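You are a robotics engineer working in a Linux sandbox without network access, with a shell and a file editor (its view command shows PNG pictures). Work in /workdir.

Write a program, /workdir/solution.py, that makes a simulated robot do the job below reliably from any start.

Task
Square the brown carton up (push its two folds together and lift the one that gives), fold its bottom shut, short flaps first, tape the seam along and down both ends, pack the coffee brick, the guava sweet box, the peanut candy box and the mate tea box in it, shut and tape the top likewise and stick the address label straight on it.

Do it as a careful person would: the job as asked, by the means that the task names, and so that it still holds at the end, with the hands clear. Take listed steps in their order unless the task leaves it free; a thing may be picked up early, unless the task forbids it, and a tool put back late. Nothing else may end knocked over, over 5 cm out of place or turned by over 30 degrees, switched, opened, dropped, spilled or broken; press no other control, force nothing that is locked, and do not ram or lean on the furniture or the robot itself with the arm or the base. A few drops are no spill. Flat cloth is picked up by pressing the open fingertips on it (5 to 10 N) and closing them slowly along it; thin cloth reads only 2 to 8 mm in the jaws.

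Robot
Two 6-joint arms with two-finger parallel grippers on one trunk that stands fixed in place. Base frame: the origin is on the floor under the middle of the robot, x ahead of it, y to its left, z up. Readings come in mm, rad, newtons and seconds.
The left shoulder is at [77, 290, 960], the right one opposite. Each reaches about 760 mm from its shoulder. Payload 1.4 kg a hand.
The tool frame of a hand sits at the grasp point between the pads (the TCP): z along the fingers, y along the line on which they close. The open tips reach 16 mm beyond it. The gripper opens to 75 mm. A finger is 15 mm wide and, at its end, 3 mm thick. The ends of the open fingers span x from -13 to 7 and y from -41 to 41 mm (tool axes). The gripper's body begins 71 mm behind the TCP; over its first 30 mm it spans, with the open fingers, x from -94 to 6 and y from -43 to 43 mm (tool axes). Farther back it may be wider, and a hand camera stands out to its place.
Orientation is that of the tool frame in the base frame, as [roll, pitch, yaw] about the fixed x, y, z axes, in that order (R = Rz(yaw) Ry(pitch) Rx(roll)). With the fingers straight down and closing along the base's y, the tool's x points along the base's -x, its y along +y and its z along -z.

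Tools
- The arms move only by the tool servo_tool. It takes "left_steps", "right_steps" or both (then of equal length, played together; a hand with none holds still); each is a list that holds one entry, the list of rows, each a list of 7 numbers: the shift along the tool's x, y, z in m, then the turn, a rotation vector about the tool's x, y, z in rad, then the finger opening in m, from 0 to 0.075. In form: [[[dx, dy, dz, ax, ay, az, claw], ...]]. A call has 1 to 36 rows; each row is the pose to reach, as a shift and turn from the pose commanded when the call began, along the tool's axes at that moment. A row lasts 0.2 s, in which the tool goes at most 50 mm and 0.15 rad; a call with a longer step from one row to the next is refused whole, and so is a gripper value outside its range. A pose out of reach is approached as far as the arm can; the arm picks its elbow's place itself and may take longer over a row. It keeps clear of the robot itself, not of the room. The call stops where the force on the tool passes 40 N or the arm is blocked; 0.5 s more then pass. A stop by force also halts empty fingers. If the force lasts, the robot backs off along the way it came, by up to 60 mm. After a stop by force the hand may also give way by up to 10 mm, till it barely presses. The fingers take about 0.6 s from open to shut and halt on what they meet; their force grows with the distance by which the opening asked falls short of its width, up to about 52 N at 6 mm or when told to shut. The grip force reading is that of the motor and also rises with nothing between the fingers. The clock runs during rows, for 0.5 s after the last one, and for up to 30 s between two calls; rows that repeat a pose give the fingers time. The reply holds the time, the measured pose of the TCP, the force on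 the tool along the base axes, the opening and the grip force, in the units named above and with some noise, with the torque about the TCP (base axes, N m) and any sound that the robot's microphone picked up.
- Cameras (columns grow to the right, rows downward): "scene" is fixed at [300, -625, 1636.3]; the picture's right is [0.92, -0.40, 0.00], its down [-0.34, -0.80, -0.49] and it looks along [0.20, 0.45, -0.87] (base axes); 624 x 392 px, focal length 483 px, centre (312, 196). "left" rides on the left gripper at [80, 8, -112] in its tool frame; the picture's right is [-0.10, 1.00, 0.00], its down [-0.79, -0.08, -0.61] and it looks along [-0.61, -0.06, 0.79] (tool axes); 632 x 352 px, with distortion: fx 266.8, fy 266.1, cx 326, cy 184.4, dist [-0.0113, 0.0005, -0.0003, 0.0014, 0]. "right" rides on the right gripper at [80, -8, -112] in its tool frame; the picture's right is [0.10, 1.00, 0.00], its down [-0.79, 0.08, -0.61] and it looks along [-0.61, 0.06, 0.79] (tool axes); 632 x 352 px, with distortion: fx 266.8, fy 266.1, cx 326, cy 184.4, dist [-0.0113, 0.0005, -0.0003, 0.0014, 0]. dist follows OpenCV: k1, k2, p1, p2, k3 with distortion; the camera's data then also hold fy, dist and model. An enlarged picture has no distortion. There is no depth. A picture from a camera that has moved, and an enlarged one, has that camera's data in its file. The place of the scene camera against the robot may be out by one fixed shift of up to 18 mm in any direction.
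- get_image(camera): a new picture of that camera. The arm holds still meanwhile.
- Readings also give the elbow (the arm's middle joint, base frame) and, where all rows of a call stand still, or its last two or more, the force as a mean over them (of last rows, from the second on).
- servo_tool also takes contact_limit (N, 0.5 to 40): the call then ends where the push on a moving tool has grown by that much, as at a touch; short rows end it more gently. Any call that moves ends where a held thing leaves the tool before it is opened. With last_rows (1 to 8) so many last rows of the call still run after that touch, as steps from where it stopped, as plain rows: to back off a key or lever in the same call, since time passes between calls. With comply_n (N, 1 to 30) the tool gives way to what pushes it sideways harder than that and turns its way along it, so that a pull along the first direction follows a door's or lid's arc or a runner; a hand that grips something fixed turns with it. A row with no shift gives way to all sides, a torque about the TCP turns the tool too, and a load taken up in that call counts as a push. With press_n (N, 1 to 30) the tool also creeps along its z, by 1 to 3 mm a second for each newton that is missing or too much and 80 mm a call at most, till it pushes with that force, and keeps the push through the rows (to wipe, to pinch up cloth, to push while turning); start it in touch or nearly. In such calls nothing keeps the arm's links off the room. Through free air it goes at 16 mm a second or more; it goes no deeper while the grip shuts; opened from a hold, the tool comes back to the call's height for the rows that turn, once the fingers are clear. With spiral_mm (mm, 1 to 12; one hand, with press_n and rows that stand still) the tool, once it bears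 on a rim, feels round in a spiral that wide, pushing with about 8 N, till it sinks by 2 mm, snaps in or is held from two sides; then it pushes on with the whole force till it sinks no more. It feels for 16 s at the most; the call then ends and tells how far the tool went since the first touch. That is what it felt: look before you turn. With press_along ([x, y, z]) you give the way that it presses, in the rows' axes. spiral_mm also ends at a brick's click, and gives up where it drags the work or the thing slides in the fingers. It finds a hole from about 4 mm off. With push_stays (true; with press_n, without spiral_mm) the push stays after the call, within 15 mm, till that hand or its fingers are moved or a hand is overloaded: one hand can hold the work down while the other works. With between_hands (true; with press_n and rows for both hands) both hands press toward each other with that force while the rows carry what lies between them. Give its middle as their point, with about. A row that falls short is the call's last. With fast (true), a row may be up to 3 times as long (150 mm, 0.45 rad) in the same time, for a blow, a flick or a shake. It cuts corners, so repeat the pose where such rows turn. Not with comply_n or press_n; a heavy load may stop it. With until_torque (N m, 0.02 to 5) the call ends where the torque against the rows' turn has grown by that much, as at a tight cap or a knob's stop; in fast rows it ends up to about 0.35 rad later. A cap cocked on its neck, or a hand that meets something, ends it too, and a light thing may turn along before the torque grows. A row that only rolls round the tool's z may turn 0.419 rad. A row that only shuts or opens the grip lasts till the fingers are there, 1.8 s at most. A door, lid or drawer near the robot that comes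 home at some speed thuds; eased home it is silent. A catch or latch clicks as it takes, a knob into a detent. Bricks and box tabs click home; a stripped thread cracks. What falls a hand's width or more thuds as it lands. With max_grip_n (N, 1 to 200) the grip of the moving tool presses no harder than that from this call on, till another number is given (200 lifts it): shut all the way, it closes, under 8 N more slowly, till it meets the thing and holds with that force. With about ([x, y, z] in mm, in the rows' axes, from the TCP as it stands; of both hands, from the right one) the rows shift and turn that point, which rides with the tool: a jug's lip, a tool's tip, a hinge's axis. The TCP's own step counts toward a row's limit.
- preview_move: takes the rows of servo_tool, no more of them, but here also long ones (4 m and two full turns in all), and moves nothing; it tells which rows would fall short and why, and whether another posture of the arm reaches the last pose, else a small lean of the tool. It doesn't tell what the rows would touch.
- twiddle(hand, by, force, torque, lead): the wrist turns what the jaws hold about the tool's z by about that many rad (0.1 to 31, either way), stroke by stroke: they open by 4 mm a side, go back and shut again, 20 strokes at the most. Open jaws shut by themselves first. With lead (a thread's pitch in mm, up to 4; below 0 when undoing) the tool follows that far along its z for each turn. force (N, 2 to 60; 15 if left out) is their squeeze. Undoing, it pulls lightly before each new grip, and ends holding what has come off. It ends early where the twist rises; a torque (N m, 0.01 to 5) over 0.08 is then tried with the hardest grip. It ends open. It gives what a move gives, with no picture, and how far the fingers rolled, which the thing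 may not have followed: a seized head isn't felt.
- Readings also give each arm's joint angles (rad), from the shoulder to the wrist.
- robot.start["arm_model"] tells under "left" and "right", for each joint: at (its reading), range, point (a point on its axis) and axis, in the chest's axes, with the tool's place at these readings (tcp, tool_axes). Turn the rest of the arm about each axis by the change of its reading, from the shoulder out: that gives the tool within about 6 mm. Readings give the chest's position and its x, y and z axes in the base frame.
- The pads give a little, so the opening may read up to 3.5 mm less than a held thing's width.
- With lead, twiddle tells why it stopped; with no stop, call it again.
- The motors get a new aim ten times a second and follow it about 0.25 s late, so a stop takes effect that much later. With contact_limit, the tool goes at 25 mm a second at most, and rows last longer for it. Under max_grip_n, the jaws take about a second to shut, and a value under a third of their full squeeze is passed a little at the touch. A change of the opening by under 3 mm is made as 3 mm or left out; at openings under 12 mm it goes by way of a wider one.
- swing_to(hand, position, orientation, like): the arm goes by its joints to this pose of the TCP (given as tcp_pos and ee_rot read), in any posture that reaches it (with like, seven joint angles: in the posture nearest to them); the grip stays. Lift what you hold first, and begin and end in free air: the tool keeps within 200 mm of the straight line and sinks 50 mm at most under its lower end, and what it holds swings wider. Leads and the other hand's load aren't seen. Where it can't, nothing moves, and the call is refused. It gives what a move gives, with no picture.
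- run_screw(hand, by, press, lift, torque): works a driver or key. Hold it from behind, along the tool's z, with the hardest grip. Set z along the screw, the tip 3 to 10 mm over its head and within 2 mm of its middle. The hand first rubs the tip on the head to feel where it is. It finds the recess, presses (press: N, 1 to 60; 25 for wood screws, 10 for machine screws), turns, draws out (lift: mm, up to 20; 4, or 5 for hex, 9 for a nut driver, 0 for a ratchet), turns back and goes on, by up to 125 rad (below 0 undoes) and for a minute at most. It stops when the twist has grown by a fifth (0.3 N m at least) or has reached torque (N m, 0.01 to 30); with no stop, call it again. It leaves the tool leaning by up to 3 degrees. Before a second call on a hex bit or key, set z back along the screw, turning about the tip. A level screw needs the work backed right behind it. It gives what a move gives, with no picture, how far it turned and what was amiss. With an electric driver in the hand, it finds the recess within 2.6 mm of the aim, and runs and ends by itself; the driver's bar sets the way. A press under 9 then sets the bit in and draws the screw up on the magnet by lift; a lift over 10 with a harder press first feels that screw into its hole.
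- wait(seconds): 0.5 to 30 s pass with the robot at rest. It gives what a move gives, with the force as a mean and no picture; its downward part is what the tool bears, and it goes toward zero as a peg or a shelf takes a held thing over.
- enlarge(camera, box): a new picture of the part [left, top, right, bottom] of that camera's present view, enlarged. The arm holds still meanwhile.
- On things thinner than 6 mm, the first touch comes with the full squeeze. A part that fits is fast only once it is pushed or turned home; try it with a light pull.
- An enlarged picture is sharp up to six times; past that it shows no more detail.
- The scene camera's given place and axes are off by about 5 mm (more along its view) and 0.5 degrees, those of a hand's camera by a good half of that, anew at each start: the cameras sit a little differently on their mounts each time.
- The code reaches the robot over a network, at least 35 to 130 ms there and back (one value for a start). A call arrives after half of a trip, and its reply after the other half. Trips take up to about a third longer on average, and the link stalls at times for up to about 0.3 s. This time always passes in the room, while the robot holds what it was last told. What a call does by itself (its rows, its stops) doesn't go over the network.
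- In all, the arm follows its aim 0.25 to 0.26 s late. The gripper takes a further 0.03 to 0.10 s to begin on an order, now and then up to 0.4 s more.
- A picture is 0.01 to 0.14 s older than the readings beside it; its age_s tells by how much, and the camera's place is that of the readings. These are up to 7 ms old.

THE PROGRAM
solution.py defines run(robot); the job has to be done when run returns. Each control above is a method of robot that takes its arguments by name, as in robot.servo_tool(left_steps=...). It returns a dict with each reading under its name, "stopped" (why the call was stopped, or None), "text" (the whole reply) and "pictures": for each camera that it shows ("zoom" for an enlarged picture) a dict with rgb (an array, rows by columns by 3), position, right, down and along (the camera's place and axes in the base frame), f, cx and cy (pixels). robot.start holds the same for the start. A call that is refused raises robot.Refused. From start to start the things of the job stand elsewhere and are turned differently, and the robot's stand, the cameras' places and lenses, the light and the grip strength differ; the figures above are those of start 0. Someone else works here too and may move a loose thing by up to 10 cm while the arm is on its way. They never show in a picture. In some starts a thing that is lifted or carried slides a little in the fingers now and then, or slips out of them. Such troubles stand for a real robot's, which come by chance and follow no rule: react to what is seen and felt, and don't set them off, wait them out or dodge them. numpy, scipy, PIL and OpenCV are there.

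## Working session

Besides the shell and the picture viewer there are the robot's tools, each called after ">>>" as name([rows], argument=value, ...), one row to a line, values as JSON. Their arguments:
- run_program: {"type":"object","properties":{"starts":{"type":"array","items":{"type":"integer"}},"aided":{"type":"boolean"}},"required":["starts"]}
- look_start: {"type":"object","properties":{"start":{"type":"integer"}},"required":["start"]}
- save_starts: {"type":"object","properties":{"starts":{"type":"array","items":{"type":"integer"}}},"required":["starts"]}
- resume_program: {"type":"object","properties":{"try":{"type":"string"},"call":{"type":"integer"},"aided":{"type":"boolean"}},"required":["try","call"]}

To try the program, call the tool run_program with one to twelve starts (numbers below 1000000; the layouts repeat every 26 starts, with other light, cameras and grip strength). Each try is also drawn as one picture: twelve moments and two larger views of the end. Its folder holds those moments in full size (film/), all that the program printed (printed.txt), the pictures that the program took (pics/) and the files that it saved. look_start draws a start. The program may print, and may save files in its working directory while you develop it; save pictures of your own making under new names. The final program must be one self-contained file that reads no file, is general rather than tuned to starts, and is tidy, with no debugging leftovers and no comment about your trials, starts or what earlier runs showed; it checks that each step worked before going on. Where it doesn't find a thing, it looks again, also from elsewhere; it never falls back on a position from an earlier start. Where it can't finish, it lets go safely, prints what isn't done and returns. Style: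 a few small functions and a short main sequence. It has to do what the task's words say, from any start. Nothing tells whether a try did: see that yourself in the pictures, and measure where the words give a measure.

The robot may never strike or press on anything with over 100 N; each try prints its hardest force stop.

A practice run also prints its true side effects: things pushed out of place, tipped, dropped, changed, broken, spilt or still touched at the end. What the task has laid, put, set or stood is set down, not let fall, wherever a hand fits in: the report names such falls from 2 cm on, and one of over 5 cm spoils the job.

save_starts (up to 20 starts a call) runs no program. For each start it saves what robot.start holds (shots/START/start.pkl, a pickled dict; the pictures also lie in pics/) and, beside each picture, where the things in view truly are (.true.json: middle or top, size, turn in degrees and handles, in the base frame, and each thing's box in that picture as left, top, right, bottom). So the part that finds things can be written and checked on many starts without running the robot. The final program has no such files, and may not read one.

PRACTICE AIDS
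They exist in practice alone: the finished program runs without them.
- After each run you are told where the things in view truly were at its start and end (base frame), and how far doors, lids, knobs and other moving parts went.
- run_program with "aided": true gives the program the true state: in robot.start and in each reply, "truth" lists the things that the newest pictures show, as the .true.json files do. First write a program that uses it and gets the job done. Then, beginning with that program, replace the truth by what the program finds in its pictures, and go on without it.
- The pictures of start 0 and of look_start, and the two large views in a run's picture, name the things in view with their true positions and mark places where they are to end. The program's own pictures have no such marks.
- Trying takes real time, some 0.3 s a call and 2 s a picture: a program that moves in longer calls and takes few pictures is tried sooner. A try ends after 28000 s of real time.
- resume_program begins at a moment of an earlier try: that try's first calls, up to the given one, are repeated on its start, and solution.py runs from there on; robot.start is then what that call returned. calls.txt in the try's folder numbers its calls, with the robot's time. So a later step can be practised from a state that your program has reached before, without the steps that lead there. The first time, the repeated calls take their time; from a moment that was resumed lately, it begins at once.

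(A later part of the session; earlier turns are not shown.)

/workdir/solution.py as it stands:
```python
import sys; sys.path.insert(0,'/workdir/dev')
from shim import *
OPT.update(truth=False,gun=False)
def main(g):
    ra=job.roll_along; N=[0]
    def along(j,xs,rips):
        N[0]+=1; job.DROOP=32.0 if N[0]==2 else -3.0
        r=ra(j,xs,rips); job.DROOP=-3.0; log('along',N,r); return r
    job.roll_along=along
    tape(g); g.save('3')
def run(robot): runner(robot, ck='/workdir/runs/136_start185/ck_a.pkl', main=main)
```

```bash
cd /workdir && cut -c1-200 runs/137_start185/log.txt; sed 's/|r ([^)]*) e([^)]*)//' runs/137_start185/trace.txt | cut -c1-150 | grep -v "gun_aside\|take" | head -120
```

```text
[93 t=688] L2 tape>hold_shut:1793 carton (435,-215,866) y-48 t0 n90 r86 f90 l86 c87 e(0,3,0) q34
[96 t=693] L3 take_gun>take:1219 tape (485,-572,740) y45 t0 e(4,7,0) q43
along [1] True
along [2] False
[145 t=787] L4 tape tape (483,-579,740) y42 t0 (no truth) q40
[150 t=798] L5 tape carton (438,-204,866) y-46 t0 n90 r86 f90 l86 c89 e(2,4,0) q33
[158 t=819] L6 tape>hold_shut:1793 carton (435,-204,866) y-47 t0 n90 r86 f90 l90 c89 e(-1,4,0) q36
[161 t=824] L7 take_gun>take:1219 tape (485,-577,740) y42 t0 e(4,8,0) q44
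along [3] True
along [4] True
[203 t=919] L8 tape tape (483,-583,740) y42 t0 (no truth) q40
[208 t=930] L9 tape carton (435,-197,866) y-48 t0 n90 r86 f90 l86 c91 e(-1,1,0) q32
CK 3 call 208
real 404 s, sim 930 s, 208 calls
86 t674 <genexpr>:1101 |l (329,340,1048) e(-1,0,-2) F(1,0,1) w75  
87 t679 hold_shut:1787 |l (418,-196,1001) e(1,-2,0) F(-1,1,0) w75  
88 t680 hold_shut:1789 |l (416,-194,958) e(-1,1,-2) F(-1,0,2) w75  
89 t682 hold_shut:1790 |l (416,-194,936) e(-1,1,1) F(0,0,1) w55  
90 t686 hold_shut:1791 |l (414,-189,905) e(42,-54,64) F(-1,1,22) w55  
91 t688 hold_shut:1793  F(-1,1,0) w75  
101 t706 tape:1911  F(-3,2,-5) w22 roller (-160,-7,-50)   *tape (599,-389,740) y80 t0
102 t707 draw_tape:1862  F(3,-2,-3) w22 roller (-130,-3,-53)   *tape (578,-373,740) y91 t0
103 t708 draw_tape:1862  F(1,-1,-6) w22 roller (-134,-2,-54)   *tape (579,-374,740) y80 t0
104 t711 draw_tape:1863  F(7,-6,-4) w22 roller (-110,-3,-51) r  *tape (564,-359,740) y46 t0
105 t712 draw_tape:1863  F(4,-5,-6) w22 roller (-111,-3,-35) r  *tape (565,-359,740) y35 t0
106 t714 draw_tape:1863  F(4,-4,-5) w22 roller (-111,-3,-17) r  *tape (565,-359,740) y46 t0
107 t717 draw_tape:1865  F(3,-1,-3) w22 roller (-92,-3,26)   *tape (529,-319,740) y-51 t0
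108 t720 roll_along:1853  F(0,-1,3) w22 roller (-92,1,4) r  *tape (528,-320,740) y-55 t0
109 t721 roll_along:1853  F(2,-2,4) w22 roller (-77,-4,5) r  *tape (519,-304,740) y-51 t0
110 t723 roll_along:1853  F(2,-1,2) w22 roller (-52,-4,5) r  *tape (502,-286,740) y-51 t0
111 t725 roll_along:1853  F(3,0,2) w22 roller (-33,-4,5) r  *tape (489,-271,740) y-52 t0
112 t727 hold_aside:1801 |l (402,-174,929) e(1,1,-2) F(-1,0,-1) w55 roller (-32,-5,5)  
113 t730 hold_aside:1802 |l (472,-168,946) e(3,0,-1) F(-3,3,0) w0 roller (-32,-5,5)  
114 t733 hold_aside:1803 |l (463,-163,906) e(-2,-21,61) F(-2,4,25) w0 roller (-30,-5,5)   *carton (432,-221,866) y-48 t0 n90 r90 f90 l90 c89
115 t736 roll_along:1853  F(2,0,3) w22 roller (-10,34,5) r  *tape (440,-269,740) y-55 t0
116 t738 roll_along:1853  F(0,-1,3) w22 roller (6,31,5)   *tape (424,-249,740) y-54 t0
117 t739 roll_along:1853  F(2,0,4) w22 roller (9,32,5)  
118 t740 roll_along:1853  F(-1,-2,5) w22 roller (9,32,4)  
119 t742 roll_along:1853  F(2,-1,2) w22 roller (33,29,6)   *tape (401,-222,740) y-54 t0
120 t743 roll_along:1853  F(0,0,2) w22 roller (35,31,6)  
121 t744 roll_along:1853  F(-1,0,5) w22 roller (36,32,5)  
122 t747 roll_along:1853  F(2,0,4) w22 roller (42,31,6)   *tape (383,-204,740) y-54 t0
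123 t748 roll_along:1853  F(1,0,2) w22 roller (47,33,5)  
124 t749 roll_along:1853  F(0,0,5) w22 roller (48,33,5)  
125 t752 roll_along:1853  F(1,0,2) w22 roller (73,30,7)   *tape (353,-169,740) y-55 t0
126 t752 roll_along:1853  F(2,1,1) w22 roller (75,33,6)  
127 t754 roll_along:1853  F(-3,0,9) w22 roller (75,33,2)  
128 t756 roll_along:1853  F(0,-1,5) w22 roller (80,29,6)   *tape (336,-147,740) y-56 t0
129 t757 roll_along:1853  F(1,-1,2) w22 roller (90,32,6) s  *tape (329,-144,740) y-57 t0
130 t758 roll_along:1853  F(0,0,5) w22 roller (90,33,5)  
131 t760 roll_along:1853  F(1,-1,5) w22 roller (90,30,6)   *tape (328,-140,740) y-57 t0
132 t761 roll_along:1853  F(1,-1,2) w22 roller (96,33,6)   *tape (324,-138,740) y-57 t0
133 t762 roll_along:1853  F(0,0,7) w22 roller (97,33,3)  
134 t764 roll_along:1855  F(1,-1,-5) w22 roller (94,29,44)  
135 t765 tape:1911 |l (468,-129,956) e(4,-1,2) F(0,0,0) w0 roller (94,31,42)   *carton (436,-208,866) y-47 t0 n90 r90 f90 l90 c89
137 t775 tape:1911  F(-3,4,-4) w22   *tape (488,-572,773) y51 t0
138 t776 put_down:1237  F(1,-1,-4) w22   *tape (480,-583,768) y42 t0
139 t777 put_down:1239  F(0,0,-4) w22   *tape (481,-586,743) y42 t0
140 t778 put_down:1241  F(0,3,2) w22  
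141 t779 put_down:1242  F(-3,3,1) w60  
142 t780 put_down:1243  F(0,-1,-1) w60  
143 t787 tape:1911  F(2,-2,0) w75  
146 t791 tape:1911 |l (394,-75,995) e(1,1,-3) F(2,-1,0) w74  
147 t798 tape:1911  F(0,-1,0) w75  
151 t806 <genexpr>:1101 |l (329,339,1050) e(-1,-1,0) F(1,0,0) w74  
152 t810 hold_shut:1787 |l (415,-184,1001) e(-2,-2,0) F(-2,3,-1) w74  
153 t812 hold_shut:1789 |l (417,-182,959) e(0,1,-1) F(0,0,1) w74  
154 t813 hold_shut:1790 |l (417,-181,935) e(0,1,0) F(-1,0,1) w55  
155 t818 hold_shut:1791 |l (415,-177,905) e(43,-53,63) F(1,0,22) w55  
156 t819 hold_shut:1793  F(0,-2,0) w75  
166 t837 tape:1911  F(-3,1,-5) w22 roller (-158,-2,-52)   *tape (594,-382,740) y80 t0
167 t838 draw_tape:1862  F(4,-2,-2) w22 roller (-131,-2,-54)   *tape (576,-365,740) y102 t0
168 t839 draw_tape:1862  F(-1,-1,-6) w22 roller (-133,-3,-54)   *tape (577,-365,740) y94 t0
169 t842 draw_tape:1863  F(6,-7,-4) w22 roller (-110,-2,-50) r  *tape (562,-352,740) y53 t0
170 t844 draw_tape:1863  F(4,-4,-6) w22 roller (-111,-4,-35) r  *tape (563,-350,740) y61 t0
171 t845 draw_tape:1863  F(4,-3,-7) w22 roller (-111,-4,-18) r  *tape (563,-350,740) y35 t0
172 t848 draw_tape:1865  F(3,-1,-3) w22 roller (-92,-2,26)   *tape (526,-311,740) y-49 t0
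173 t851 roll_along:1853  F(1,0,4) w22 roller (-91,1,3) r  *tape (524,-312,740) y-58 t0
174 t852 roll_along:1853  F(2,-2,4) w22 roller (-78,-7,4) r  *tape (518,-297,740) y-50 t0
175 t854 roll_along:1853  F(2,-1,4) w22 roller (-54,-4,4) r  *tape (499,-280,740) y-50 t0
176 t856 roll_along:1853  F(1,-1,3) w22 roller (-33,-4,5) r  *tape (484,-264,740) y-50 t0
177 t858 hold_aside:1801 |l (402,-162,928) e(1,0,-2) F(1,-1,-1) w55 roller (-32,-3,5)   *tape (484,-265,740) y-53 t0
178 t861 hold_aside:1802 |l (465,-162,948) e(2,2,0) F(-2,1,0) w0 roller (-32,-3,5)  
179 t864 hold_aside:1803 |l (457,-157,905) e(-1,-23,60) F(-2,7,25) w0 roller (-31,-3,5)  
180 t866 roll_along:1853  F(2,-1,1) w22 roller (-11,-1,5) r  *tape (461,-242,740) y-55 t0
181 t868 roll_along:1853  F(0,-1,4) w22 roller (6,-4,5) r  *tape (445,-221,740) y-53 t0
182 t871 roll_along:1853  F(1,-1,4) w22 roller (28,-5,5) r  *tape (422,-196,740) y-53 t0
183 t873 roll_along:1853  F(2,0,3) w22 roller (51,-3,5) rr  *tape (398,-171,740) y-54 t0
184 t876 roll_along:1853  F(2,0,3) w22 roller (74,-4,6) r  *tape (370,-140,740) y-55 t0
185 t878 roll_along:1853  F(1,0,2) w22 roller (90,-3,6) r  *tape (348,-116,740) y-55 t0
186 t882 draw_tape:1870  F(0,-1,-3) w22 roller (131,-3,-17)   *tape (280,-44,740) y-56 t0
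187 t885 draw_tape:1871  F(-7,5,-1) w22 roller (106,0,-11) r  *tape (291,-59,740) y-58 t0
188 t886 draw_tape:1872  F(0,-1,-4) w22 roller (132,-4,-34)   *tape (280,-43,740) y-58 t0
189 t889 draw_tape:1873  F(-7,6,-4) w22 roller (107,1,-31) r  *carton (433,-211,866) y-47 t0 n90 r90 f90 l90 c89 *tape (291,-59,740) y-58 t0
190 t890 draw_tape:1873  F(-5,4,-1) w22 roller (106,-8,-47) r  *tape (296,-57,740) y-57 t0
191 t894 draw_tape:1874  F(0,-1,-5) w22 roller (153,-7,55) s  *tape (288,-54,740) y-57 t0
192 t896 tape:1911 |l (460,-123,956) e(3,-1,1) F(1,-2,-1) w0 roller (153,-5,53)   *carton (436,-198,866) y-46 t0 n90 r90 f90 l90 c89
194 t905 tape:1911  F(-3,4,-3) w22   *tape (483,-583,774) y48 t0
195 t906 put_down:1237  F(-3,4,-4) w22   *tape (480,-586,772) y42 t0
196 t907 put_down:1238  F(0,0,-4) w22   *tape (478,-584,769) y42 t0
197 t909 put_down:1239  F(0,1,-4) w22   *tape (480,-586,743) y42 t0
198 t910 put_down:1241  F(2,-4,9) w22  
199 t911 put_down:1242  F(-2,1,2) w60   *tape (480,-589,740) y41 t0
200 t912 put_down:1243  F(0,0,0) w60  
201 t919 tape:1911  F(1,-2,1) w75  
204 t922 tape:1911 |l (387,-71,994) e(0,0,-3) F(2,-1,0) w75  
205 t930 tape:1911  F(0,-2,0) w75  
```

```bash
cd /workdir && cat runs/1[0-3]*/trace.txt | grep "hold_shut" | grep "|l" | python3 -c "
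import sys,re,collections
z=[int(m[3]) for l in sys.stdin if (m:=re.search(r'\|l \((-?\d+),(-?\d+),(-?\d+)\) e\((-?\d+),(-?\d+),(-?\d+)\)',l)) and int(m[6])>30]
print(sorted(collections.Counter(z).items()))"; cat runs/1[1-3]*/printed.txt | sed 's/coffee brick\|guava sweet box\|peanut candy box\|mate tea box/BOX/' | cut -c1-100 | sort | uniq -c | sort -rn | head -30; ls -d runs/1[1-3]* | wc -l; cat src/m_pack.py
```

```text
[(830, 1), (831, 8), (832, 28), (833, 21), (834, 5), (835, 1), (903, 3), (904, 17), (905, 37), (906, 11)]
     12 Once more, as the BOX came down on something.
     11 Once more, as the fingers didn't get hold of the BOX.
     11 Once more, as dropped cof.
     10 Once more, as the tape gun slipped out of the fingers.
     10 Once more, as the fold didn't give.
     10 Once more, as dropped gua.
      9 Once more, as the BOX slipped out of the fingers.
      8 Once more, as the fingers didn't get hold of a flap.
      6 Once more, as the tape gun is no longer where it was.
      6 Once more, as dropped mat.
      5 Once more, as dropped pea.
      2 Once more, as the BOX is no longer where it was.
      2 Once more, as dropped at 21 of 24.
      2 Once more, as dropped at 18 of 24.
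      2 Once more, as dropped at 16 of 24.
      1 Stopped, as the tape gun didn't come right in 12 tries. Not done: tape its bottom, turn it over, pac
      1 Stopped, as the right arm was stopped on its way. Not done: tape its bottom, turn it over, pack the 
      1 Once more, as dropped at 22 of 24.
      1 Once more, as dropped at 20 of 24.
      1 Once more, as dropped at 19 of 24.
      1 Once more, as dropped at 17 of 24.
      1 Once more, as dropped at 13 of 24.
89
# ---------------------------------------------------------------- packing

PITCH = 12  # of the hand in the carton, at which its body and its camera pass between the short flaps
SLOTS = [vec(x, y, -47) for y in (40, -24) for x in (44, -44)]  # on the carton's floor


def box_grip(good, end, pitch):
    """Fingers on a box's long sides, the camera over one end."""
    return flat(0, 0, good.height(), 90 - 90 * end) @ tip_at((-14, 0, -16), aim(180, -pitch))


def grip_for(job, hand, good, frames, obstacles, least, leans=(0, 6, ASKEW)):
    """The most upright grip with which a hand has room at a box in these frames; None if there is none."""
    pitches = (12, 4, 20, -4) if hand == "right" else (0, 12, -12, 24, -24, -36)
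    for lean, pitch, end in product(leans, pitches, (1, -1)):
        tools = (job.leant(hand, pose(up * Z) @ frame @ box_grip(good, end, pitch), 4, most)
                 for up, most in ((0, lean), (45, 20)) for frame in frames)
        if all(job.ease(hand, [tool], obstacles, 65) > least for tool in tools):
            return end, pitch


def around(job, good):
    return job.obstacles(*SIDE, good, job.things["tray"])


def take_box(job, hand, good, how):
    grip, obstacles = box_grip(good, *how), around(job, good)
    jaw = best((72, 67, 62), lambda jaw: gap(job.body(hand, good.frame @ grip, jaw), obstacles), 7)
    take(job, hand, good, grip, jaw, (28, 58), squeeze=12)
    good.floor = TRAY_FLOOR
    job.go(hand, job.leant(hand, pose(50 * Z) @ job.goal[hand], 3), speed=100)


def level_place(job, good, place):
    """The place lowered on the tray's floor or the table; None if the tray's rim or the table's edge is in the way."""
    corners = np.abs(at(inv(job.things["tray"].frame), np.vstack(good.parts(place)[0])))[:, :2] - (100, 85)
    on_tray, beside = corners.max() < -8, corners.min(0).max() > 14 and place[0, 3] > nearest_corner(job, "tray")[0] + 5
    if on_tray or beside:
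        return pose((*place[:2, 3], TABLE + 4 * on_tray), place)


def free_places(job, good, obstacles):
    """Places with room for a box, those nearest to the right shoulder first."""
    spots = sorted(product(range(300, 481, 20), range(-120, 141, 20)), key=lambda spot: norm(spot - shoulder("right")[:2]))
    places = (level_place(job, good, flat(*spot, TABLE, yaw)) for spot, yaw in product(spots, (135, 90, 0)))
    return [place for place in places if place is not None and gap(skin(good.parts(place)), obstacles) > 18]


def bring_near(job, good, least):
    """The left hand sets a box where the right one can take it. Tells whether there was such a place."""
    obstacles = around(job, good)
    if not grip_for(job, "left", good, [good.frame], obstacles, least):
        return False
    for (lean, room), place in product(((2, 7), (6, 5), (6, 3)), free_places(job, good, obstacles)):
        if grip_for(job, "right", good, [place], obstacles, room, [lean]):
            for turned in (place, place @ flat(0, 0, 0, 180)):
                if how := grip_for(job, "left", good, [good.frame, turned], obstacles, least):
                    job.park("right")
                    take_box(job, "left", good, how)
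                    put_down(job, "left", turned, job.width("left") + 17, above=45)
                    job.look(good)
                    return True
    return False


def shove(job, good):
    """The fingertips push a box out of a place where it can't be gripped. Tells whether they could get behind it."""
    obstacles, everything, middle = around(job, good), job.obstacles(*SIDE), good.middle()
    tilted = level_place(job, good, good.frame) is None

    def worth(push):
        place = pose(push) @ good.frame
        gripped = any(grip_for(job, hand, good, [place], obstacles, 3, [6]) for hand in SIDE)
        gaps = [min(gap(skin(good.parts(pose(share * push) @ good.frame)), obstacles), 12) for share in (0.5, 1)]
        return 20 * gripped + sum(gaps) - norm(middle + push - job.things["tray"].middle()) / 5

    def way(push, hand, toward, tilt):
        start = middle + (((good.corners() - middle) @ unit(push)).min() - 16) * unit(push)
        turn = job.leant(hand, tip_at(start, aim(toward, tilt)))[:3, :3]
        return [tip_at(start, turn), tip_at(start + push + 12 * unit(push), turn)]

    def ease(how):
        start, end = way(*how)
        return min(job.ease(how[1], [start, start @ pose(-50 * Z)], everything, 0), job.ease(how[1], [end], obstacles, 0))

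    pushes = [rot(Z, good.yaw() + angle) @ (length * X) for angle, length in product(range(0, 360, 45), (25, 45, 70))]
    pushes = [push for push in pushes if level_place(job, good, pose(push) @ good.frame) is not None
              or tilted and push @ (job.things["tray"].middle() - middle) > 0]
    for push in sorted(pushes, key=worth, reverse=True):
        how = best(product([push], SIDE, range(0, 360, 45), (0, 30, -30)), ease, 3)
        if ease(how) > 0:
            hand, (start, end) = how[1], way(*how)
            job.park(other(hand))
            job.travel(hand, start @ pose(-50 * Z), 0)
            job.settle(hand)
            if job.go(hand, start, contact_limit=10):
                job.go(hand, end, speed=40)
            job.go(hand, job.raised(hand, pose(-8 * unit(push)) @ job.goal[hand] @ pose(-50 * Z), 10), speed=80)
            good.frame, good.upset = pose(push) @ good.frame, True
            job.look(good)
            return True
    return False


def inside(carton, good, margin=0):
    return all(np.abs(at(inv(carton.frame), good.middle())) < vec(85, 62, 35) + margin)


def open_slots(packed):
    """Where a box can lie among those in the carton: in the free slots, or else on a flat box that fills one."""
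    free, filled = [], []
    for slot in SLOTS:
        there = [points - slot for points in packed if (np.abs(points - slot)[:, :2] < (33, 20)).all(1).any()]
        if not there:
            free.append(slot)
        elif len(there) == 1 and norm(there[0].mean(0)[:2]) < 18 and there[0][:, 2].max() < 45:
            filled.append(slot + np.ptp(there[0][:, 2]) * Z)
    return free + filled or SLOTS


def lower(job, tool):
    """Feels its way straight down to a pose of the right hand. Tells whether it got there."""
    def above():
        return job.read("right")[2, 3] - tool[2, 3]

    job.go("right", [pose(min(above() + 10, 45) * Z) @ tool, tool], contact_limit=10)
    return above() < 12


def put_in(job, good, how, slot):
    carton, home, floor = job.carton, good.frame, TABLE + 54 + slot[2]
    job.park("left")
    take_box(job, "right", good, how)
    off = at(job.held["right"][1] @ box_grip(good, *how), TIP) - TIP
    lean = rot(X, np.interp(slot[1], (-24, 40), (-1.5, 12)))  # keeps the hand off the long walls
    tool = carton.frame @ pose(slot, lean) @ box_grip(good, np.sign(slot[0]), PITCH) @ pose(-off[0] * X)
    lowest = np.sort(np.vstack(good.parts(tool @ job.held["right"][1])[0])[:, 2])[:3].mean()  # a tilted box is pressed level
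    tool = pose((floor + 2 - lowest) * Z) @ tool
    inward = -carton.frame[:3, :3] @ (slot * (0.5, 0.5, 0))
    way = [job.raised("right", pose(share * inward) @ tool, TABLE + up - floor) for share, up in ((1, 220), (1, 160), (0, 112))]
    way.append(pose(45 * Z) @ tool)
    job.travel("right", way[0])
    job.go("right", way[1:], speed=100)
    job.settle("right")
    tilts = [(0, 0), (2.5, 3), (-2.5, -3), (-2.5, 3), (2.5, -3)]  # to get past a flap's edge on any side
    if not any(lower(job, tip_at(at(tool, TIP), tool[:3, :3] @ rot(X, x) @ rot(Y, y))) for x, y in tilts):
        job.go("right", way[::-1], speed=100)
        put_down(job, "right", home, 72, above=50)
        raise Missed(f"the {good.name} came down on something", good)
    job.let_go("right")
    job.grip("right", job.width("right") + 10)
    job.go("right", way[::-1], speed=100)
    good.frame, good.floor = carton.frame @ pose(slot), floor
    if not job.glance(good, ["right"]):
        job.look(good)


def review(job, goods):
    """Finds the goods and their tray anew, as one may have moved another."""
    tray = job.things["tray"]
    job.travel("left", job.watching("left", tray), 75)
    views = [job.photo("left")] + job.scene_photos(tray)
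    for thing in (*goods, tray):
        fit(thing, views, job.all_but(thing))


def pack_next(job, waiting, slot):
    """Packs the first of the goods that a hand can get at, or brings it within reach."""
    for least, good in product((3, 1, 0), waiting):
        if how := grip_for(job, "right", good, [good.frame], around(job, good), least):
            put_in(job, good, how, slot)
            job.look(job.carton, ["right"])
            return
        if bring_near(job, good, least):
            return
    if not any(shove(job, good) for good in waiting):
        raise Trouble(f"no hand can get at the {waiting[0].name}")
    review(job, waiting)


def pack(job):
    waiting, packed, carton, misses = [job.things[name] for name in GOODS], [], job.carton, 0
    for _ in range(30):
        for good in [good for good in waiting if inside(carton, good)]:
            packed.append(at(inv(carton.frame), skin(good.parts())))
            waiting.remove(job.things.pop(good.name))
            misses = 0
        if not waiting:
            return
        reposition(job, FOLD_YAW)
        for good in (good for good in waiting if inside(carton, good, 35)):  # the carton may have shoved it
            job.look(good)
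        try:
            slots = open_slots(packed)
            pack_next(job, waiting, slots[misses // 3 % len(slots)])
        except Missed as miss:
            recover(job, miss)
            job.look(carton, ["right"])
            review(job, [good for good in waiting if not inside(carton, good)])
            misses += 1
    raise Trouble("not all of the goods are in the carton")
```

```bash
cd /workdir && wc -l src/*.py && cat src/l_tape.py
```

```text
   132 src/a_geometry.py
    82 src/b_arm.py
    32 src/c_view.py
   166 src/d_rig.py
   143 src/e_calibrate.py
   161 src/f_things.py
   265 src/g_find.py
   172 src/h_job.py
   184 src/i_handle.py
   166 src/j_square.py
   226 src/k_flaps.py
   160 src/l_tape.py
   201 src/m_pack.py
    50 src/n_label.py
    37 src/z_main.py
  2177 total
# ---------------------------------------------------------------- taping

STRIP = block((-103, 103), (-24, 24), (54, 54.6))
FLEX = 4.0  # by how much the roller is read deeper than it lies when it presses
DROOP = -3.0  # and how far beside the seam, as the gun's weight bends the wrist


def seam(carton):
    """The frame in the middle of the shut end; the tape is drawn along its x."""
    return carton.frame @ flat(0, 0, 54, 180)


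def draw_back(job):
    """Sees to it that the partly taped carton is at its station. It is drawn by the rear of its top, so as not to tip."""
    carton, place = job.carton, job.carton.placed(*station(job, TAPE_YAW))

    def act():
        start, obstacles = carton.frame, job.obstacles(*SIDE, carton)
        spot = 54 * Z - 32 * unit(at(inv(start), place[:3, 3]) * (1, 1, 0))
        grips = [tip_at(spot, aim(toward, tilt)) for tilt, toward in product((15, 35, 55), range(0, 360, 30))]
        grip, hand = best(product(grips, SIDE), lambda how: job.ease(how[1], [start @ how[0], place @ how[0]], obstacles, 75, 14), 14)
        job.park(other(hand))
        job.travel(hand, job.raised(hand, start @ grip, 35), 75)
        draw(job, hand, grip, start, place, 35)
        carton.frame = place

    persist(job, carton, lambda: near_to(carton.frame, place, 25, 12), act, 6)


def hold_shut(job, aside):
    """The left hand gathers both long flaps between its open fingers, and presses them down.
    Tells how far beside the seam it has come to rest."""
    carton = job.carton
    tool = seam(carton) @ tip_at((30, aside, 0), aim(180, 55))
    between = np.mean([at(carton.flap(wall), (0, -BOARD, FLAP)) for wall in ("near", "far")], 0) - carton.frame[:3, 3]
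    job.travel("left", pose((*between[:2], 80)) @ tool, 75)
    job.settle("left")
    job.go("left", pose((*between[:2], 40)) @ tool, speed=40)
    job.go("left", pose(15 * Z) @ tool, 55, speed=30)
    job.go("left", loaded("left", pose(2 * Z) @ tool, -24 * Z), speed=30)
    carton.angles.update(near=90.0, far=90.0)
    job.look(carton, ["right"])
    return at(inv(seam(carton)) @ job.read("left"), TIP)[1]


def hold_aside(job):
    """The left hand makes way for the gun, and goes on pressing beside the seam."""
    line = seam(job.carton)
    tool = line @ tip_at((10, -56, 2), aim(138, 65, -90))
    job.go("left", pose(25 * Z + 20 * line[:3, 0]) @ job.read("left"), speed=80)
    job.go("left", pose(25 * Z) @ tool, 0)
    job.go("left", loaded("left", tool, -24 * Z), speed=40)


def gun_at(job, x, z, lean, push=(0, 0, 0), off=(0, 0, 0)):
    """The right hand's pose for the roller to lie at a place by the seam, and to push there."""
    line = seam(job.carton)
    frame = line @ pose(vec(x, DROOP, z) + off, rot(Y, -lean) @ axes(Y, -Z)) @ pose(-ROLLER)
    return loaded("right", job.carrying("right", frame), line[:3, :3] @ push, at(job.held["right"][1], ROLLER))


def way_to_carton(job):
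    """The right hand's way with the gun, which stays low and is turned on its nose before it comes near."""
    start, end = job.goal["right"], gun_at(job, -165, -54, 12)
    joints = np.r_[job.motors_for("right", start)[0], job.motors_for("right", end)[1:]]
    tools = job.joint_way("right", start, job.tool_at("right", joints))
    return [pose((TABLE + 28 - job.body("right", tool)[:, 2].min()) * Z) @ tool for tool in tools] + [end]


def hover(job, *places):
    job.go("right", [gun_at(job, *place) for place in places], speed=60, spin=30, hold=1)
    job.settle("right", at(job.held["right"][1], ROLLER))


def unrolled(job):
    """The most rips that were heard with no snap between them; the roll gives one for each 20 mm that stick."""
    return max(piece.count("rip") for piece in " ".join(job.heard).split("snap"))


def roll(job, inward, force, places, rips):
    """Presses the tape on place by place, harder where it doesn't take, till so many rips are heard.
    Tells whether they were, and how far the face has given way."""
    off = FLEX * inward
    job.heard.clear()
    for number, (x, z, lean) in enumerate(places):
        due = min(unrolled(job) + 1, number + 1, rips)
        for more in (0, 1, 2.5):
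            done = job.go("right", gun_at(job, x, z, lean, (force + more) * inward, off), speed=25, spin=25, hold=1)
            error = at(inv(seam(job.carton)) @ job.gun.frame, ROLLER) - (x, DROOP, z)
            off = np.where(inward, np.clip(error, -15, 15), np.clip(off - 0.6 * error, -25, 25))
            if not done or error @ inward > 20:
                return False, 0
            if unrolled(job) >= due:
                break
        if min(unrolled(job), number + 1) >= rips:
            break
    return unrolled(job) >= rips, off @ inward - FLEX


def roll_along(job, xs, rips):
    """Rolls a stretch of the seam. If the tape doesn't take, the gun is lifted off while the carton is still held."""
    took, _ = roll(job, -Z, 7, [(x, 12.5, np.interp(x, (-30, 45, 90), (0, -16, -32))) for x in xs], rips)
    if not took:
        job.go("right", [job.read("right"), pose(35 * Z) @ job.read("right")], speed=60)
    return took


def draw_tape(job):
    """Rolls the tape up the right end, along the seam in two stretches, and down the left end.
    Yields for each of them whether it took."""
    hover(job, (-136, -54, 12))
    took, slid = roll(job, X, 4.5, [(-116, z, 12) for z in (-52, -36, -18, -11, -61)], 3)
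    job.carton.frame = job.carton.frame @ pose(-slid * X)
    hover(job, (-128, -14, 12), (-122, 25, 5), (-90, 25, 0))
    yield took
    yield roll_along(job, (-90, -68, -50, -30, -24), 4)
    hold_aside(job)
    yield roll_along(job, (-7, 10, 30, 50, 70, 89, 95), 6)
    hover(job, (92, 26, -36), (134, 22, -54), (132, -20, -56))
    edge, _ = roll(job, -X, 4.5, [(116, -20, -56)], 1)
    hover(job, (132, -20, -56), (132, -35, -56))  # lifted, as it would catch on the wall's edge
    took, _ = roll(job, -X, 4.5, [(116, z, -56) for z in (-35, -50, -57)], 2)
    job.go("right", [gun_at(job, 134, -40, -56), gun_at(job, 150, 50, -40)], speed=60)
    yield edge and took


def tape(job):
    carton, gun, taped, aside, passes = job.carton, job.gun, np.zeros(4, bool), 0, 0

    def shut():
        return carton.folded("near", "far") > 75

    def act():
        nonlocal aside, passes
        if max(carton.angles["near"], carton.angles["far"]) < 70:
            reposition(job, TAPE_YAW)
        else:
            draw_back(job)
        gun_at_hand(job)
        beside = hold_shut(job, aside)
        if abs(beside) > 22 or not shut():
            aside -= 7 * np.sign(beside)
            raise Missed("the long flaps didn't shut")
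        park = gun.frame
        take_gun(job, REVERSED, 30)
        carton.frame = carton.frame @ pose((0, -8, 8)[passes % 3] * Y)  # the last pass may have run beside the seam
        way = way_to_carton(job)
        job.go("right", way, speed=220)
        for stretch, took in enumerate(draw_tape(job)):
            taped[stretch] |= took
            if not taped[stretch]:
                break
        passes += 1
        carton.solids = [STRIP] if taped[2] else []
        job.go("left", job.raised("left", job.read("left") @ pose(-40 * Z), 30))
        job.go("right", [gun_at(job, *place) for place in ((-30, 50, -5), (-165, 45, 5))] + way[-2::-1], speed=210)
        put_down(job, "right", park, 60)
        job.look(gun, ["right"])

    persist(job, carton, lambda: shut() and taped.all(), act, 9)
```

```bash
cd /workdir && cat src/z_main.py && cat tools/build.py && cat tools/d.sh && cat tools/chk.py
```

```text
# ---------------------------------------------------------------- the job

def get_ready(job):
    views = survey(job)
    points = calibrate(job, views)
    if not find_things(job, views) and not find_things(job, survey(job, aside=50)):
        raise Trouble("some things can't be found: " + ", ".join(name for name, thing in job.things.items() if not thing.seen))
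    job.overview, job.clutter, job.gun_home = views[0], clutter(job, points), job.gun.frame


def shut_bottom(job):
    set_upright(job)
    fold_flaps(job)


def put_gun_back(job):
    move_gun(job, job.gun_home)


STEPS = (("find the things", get_ready), ("square the carton up", square_up), ("fold its bottom shut", shut_bottom),
         ("tape its bottom", tape), ("turn it over", turn_over), ("pack the goods", pack), ("fold its top shut", fold_flaps),
         ("tape its top", tape), ("put the tape gun back", put_gun_back), ("stick the label on", label_carton))


def run(robot):
    job = Job(robot)
    for number, (_, step) in enumerate(STEPS):
        try:
            step(job)
        except Exception as trouble:
            print(f"Stopped, as {trouble}. Not done:", ", ".join(words for words, _ in STEPS[number:]))
            with suppress(Trouble, robot.Refused):
                withdraw(job)
            break
    for hand in SIDE:
        with suppress(Trouble, robot.Refused):
            job.park(hand)
"""src/*.py -> dev/job.py (and, with 'final', solution.py)"""
import glob,sys
s='\n\n\n'.join(open(f).read().strip('\n') for f in sorted(glob.glob('/workdir/src/*.py')))+'\n'
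open('/workdir/dev/job.py','w').write(s)
if 'final' in sys.argv: open('/workdir/solution.py','w').write(s)
#!/bin/bash
# d.sh STEPS START... : build, then dry runs on two processors
cd /workdir; python3 tools/build.py; s=$1; shift; echo "$@" | tr ' ' '\n' | xargs -P2 -I{} python3 tools/dry.py $s {}
"""chk.py RUN [starts]: bottom tape (left cam, scene), contents, top (left cam), end (scene)"""
import sys,glob,os,re,json,cv2,numpy as np
from PIL import Image
sys.path.insert(0,'/workdir/tools'); from mont import mont
def rd(f): return np.array(Image.open(f).convert('RGB'))
def crop(f,c,r=150):
    im=rd(f); j=json.load(open(f[:-3]+'json')); j=j.get('camera',j) if isinstance(j.get('camera'),dict) else j
    h,w=im.shape[:2]
    if 'zoom' in f: u,v,R=w/2,h/2,min(w/1.25,h)/2*0.9
    else: u,v,R=326,105,105
    k=200/(2*R); return cv2.warpAffine(cv2.GaussianBlur(im,(0,0),max(.3,.4/k)),np.array([[k,0,125-k*u],[0,k,100-k*v]]),(250,200))
ims=[];lab=[]
for d in sorted(glob.glob(f'/workdir/runs/{sys.argv[1]}_*'),key=lambda d:int(d.split('start')[1])):
    s=d.split('start')[1]
    if sys.argv[2:] and s not in sys.argv[2:]: continue
    P={int(os.path.basename(f).split('_')[0]):f for f in glob.glob(d+'/pics/*.png')}
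    K=sorted(P); T=[a for a,b,c in zip(K,K[1:],K[2:]) if 'left' in P[a] and 'right' in P[b] and 'zoom' in P[c] and c-a<6]
    K=sorted(P); gaps=[(b-a,b) for a,b in zip(K,K[1:]) if b-a>38]   # tape passes
    after=[min(t for t in T if t>=b) for _,b in gaps if b<=T[-1]]
    split=max(range(len(after)-1),key=lambda i:after[i+1]-after[i]) if len(after)>1 else 0
    bot=after[split]; top=T[-1]
    fold=[t for t in T if bot<t<after[min(split+1,len(after)-1)]]
    # the last picture of the right hand before the top's flaps are folded
    def onto(n):
        j=json.load(open(P[n][:-3]+'json')); p,a,dn=(np.array(j[k]) for k in('position','along','down')); a=a-.25*dn; h=p+a*(800-p[2])/a[2]
        return np.hypot(h[0]-425,h[1]+225)<110 and p[2]>1000
    full=max(n for n in K if bot<n<fold[-2:][0] and 'right' in P[n] and 'left' not in P.get(n-1,'') and onto(n))
    for n in (bot,K[K.index(bot)+2],full,top,K[-1]): ims.append(crop(P[n],None)); lab.append(f'{s}:{n}')
    print(s,'passes',len(after),after)
mont(ims,'/workdir/view/m.png',5,1,lab)
```

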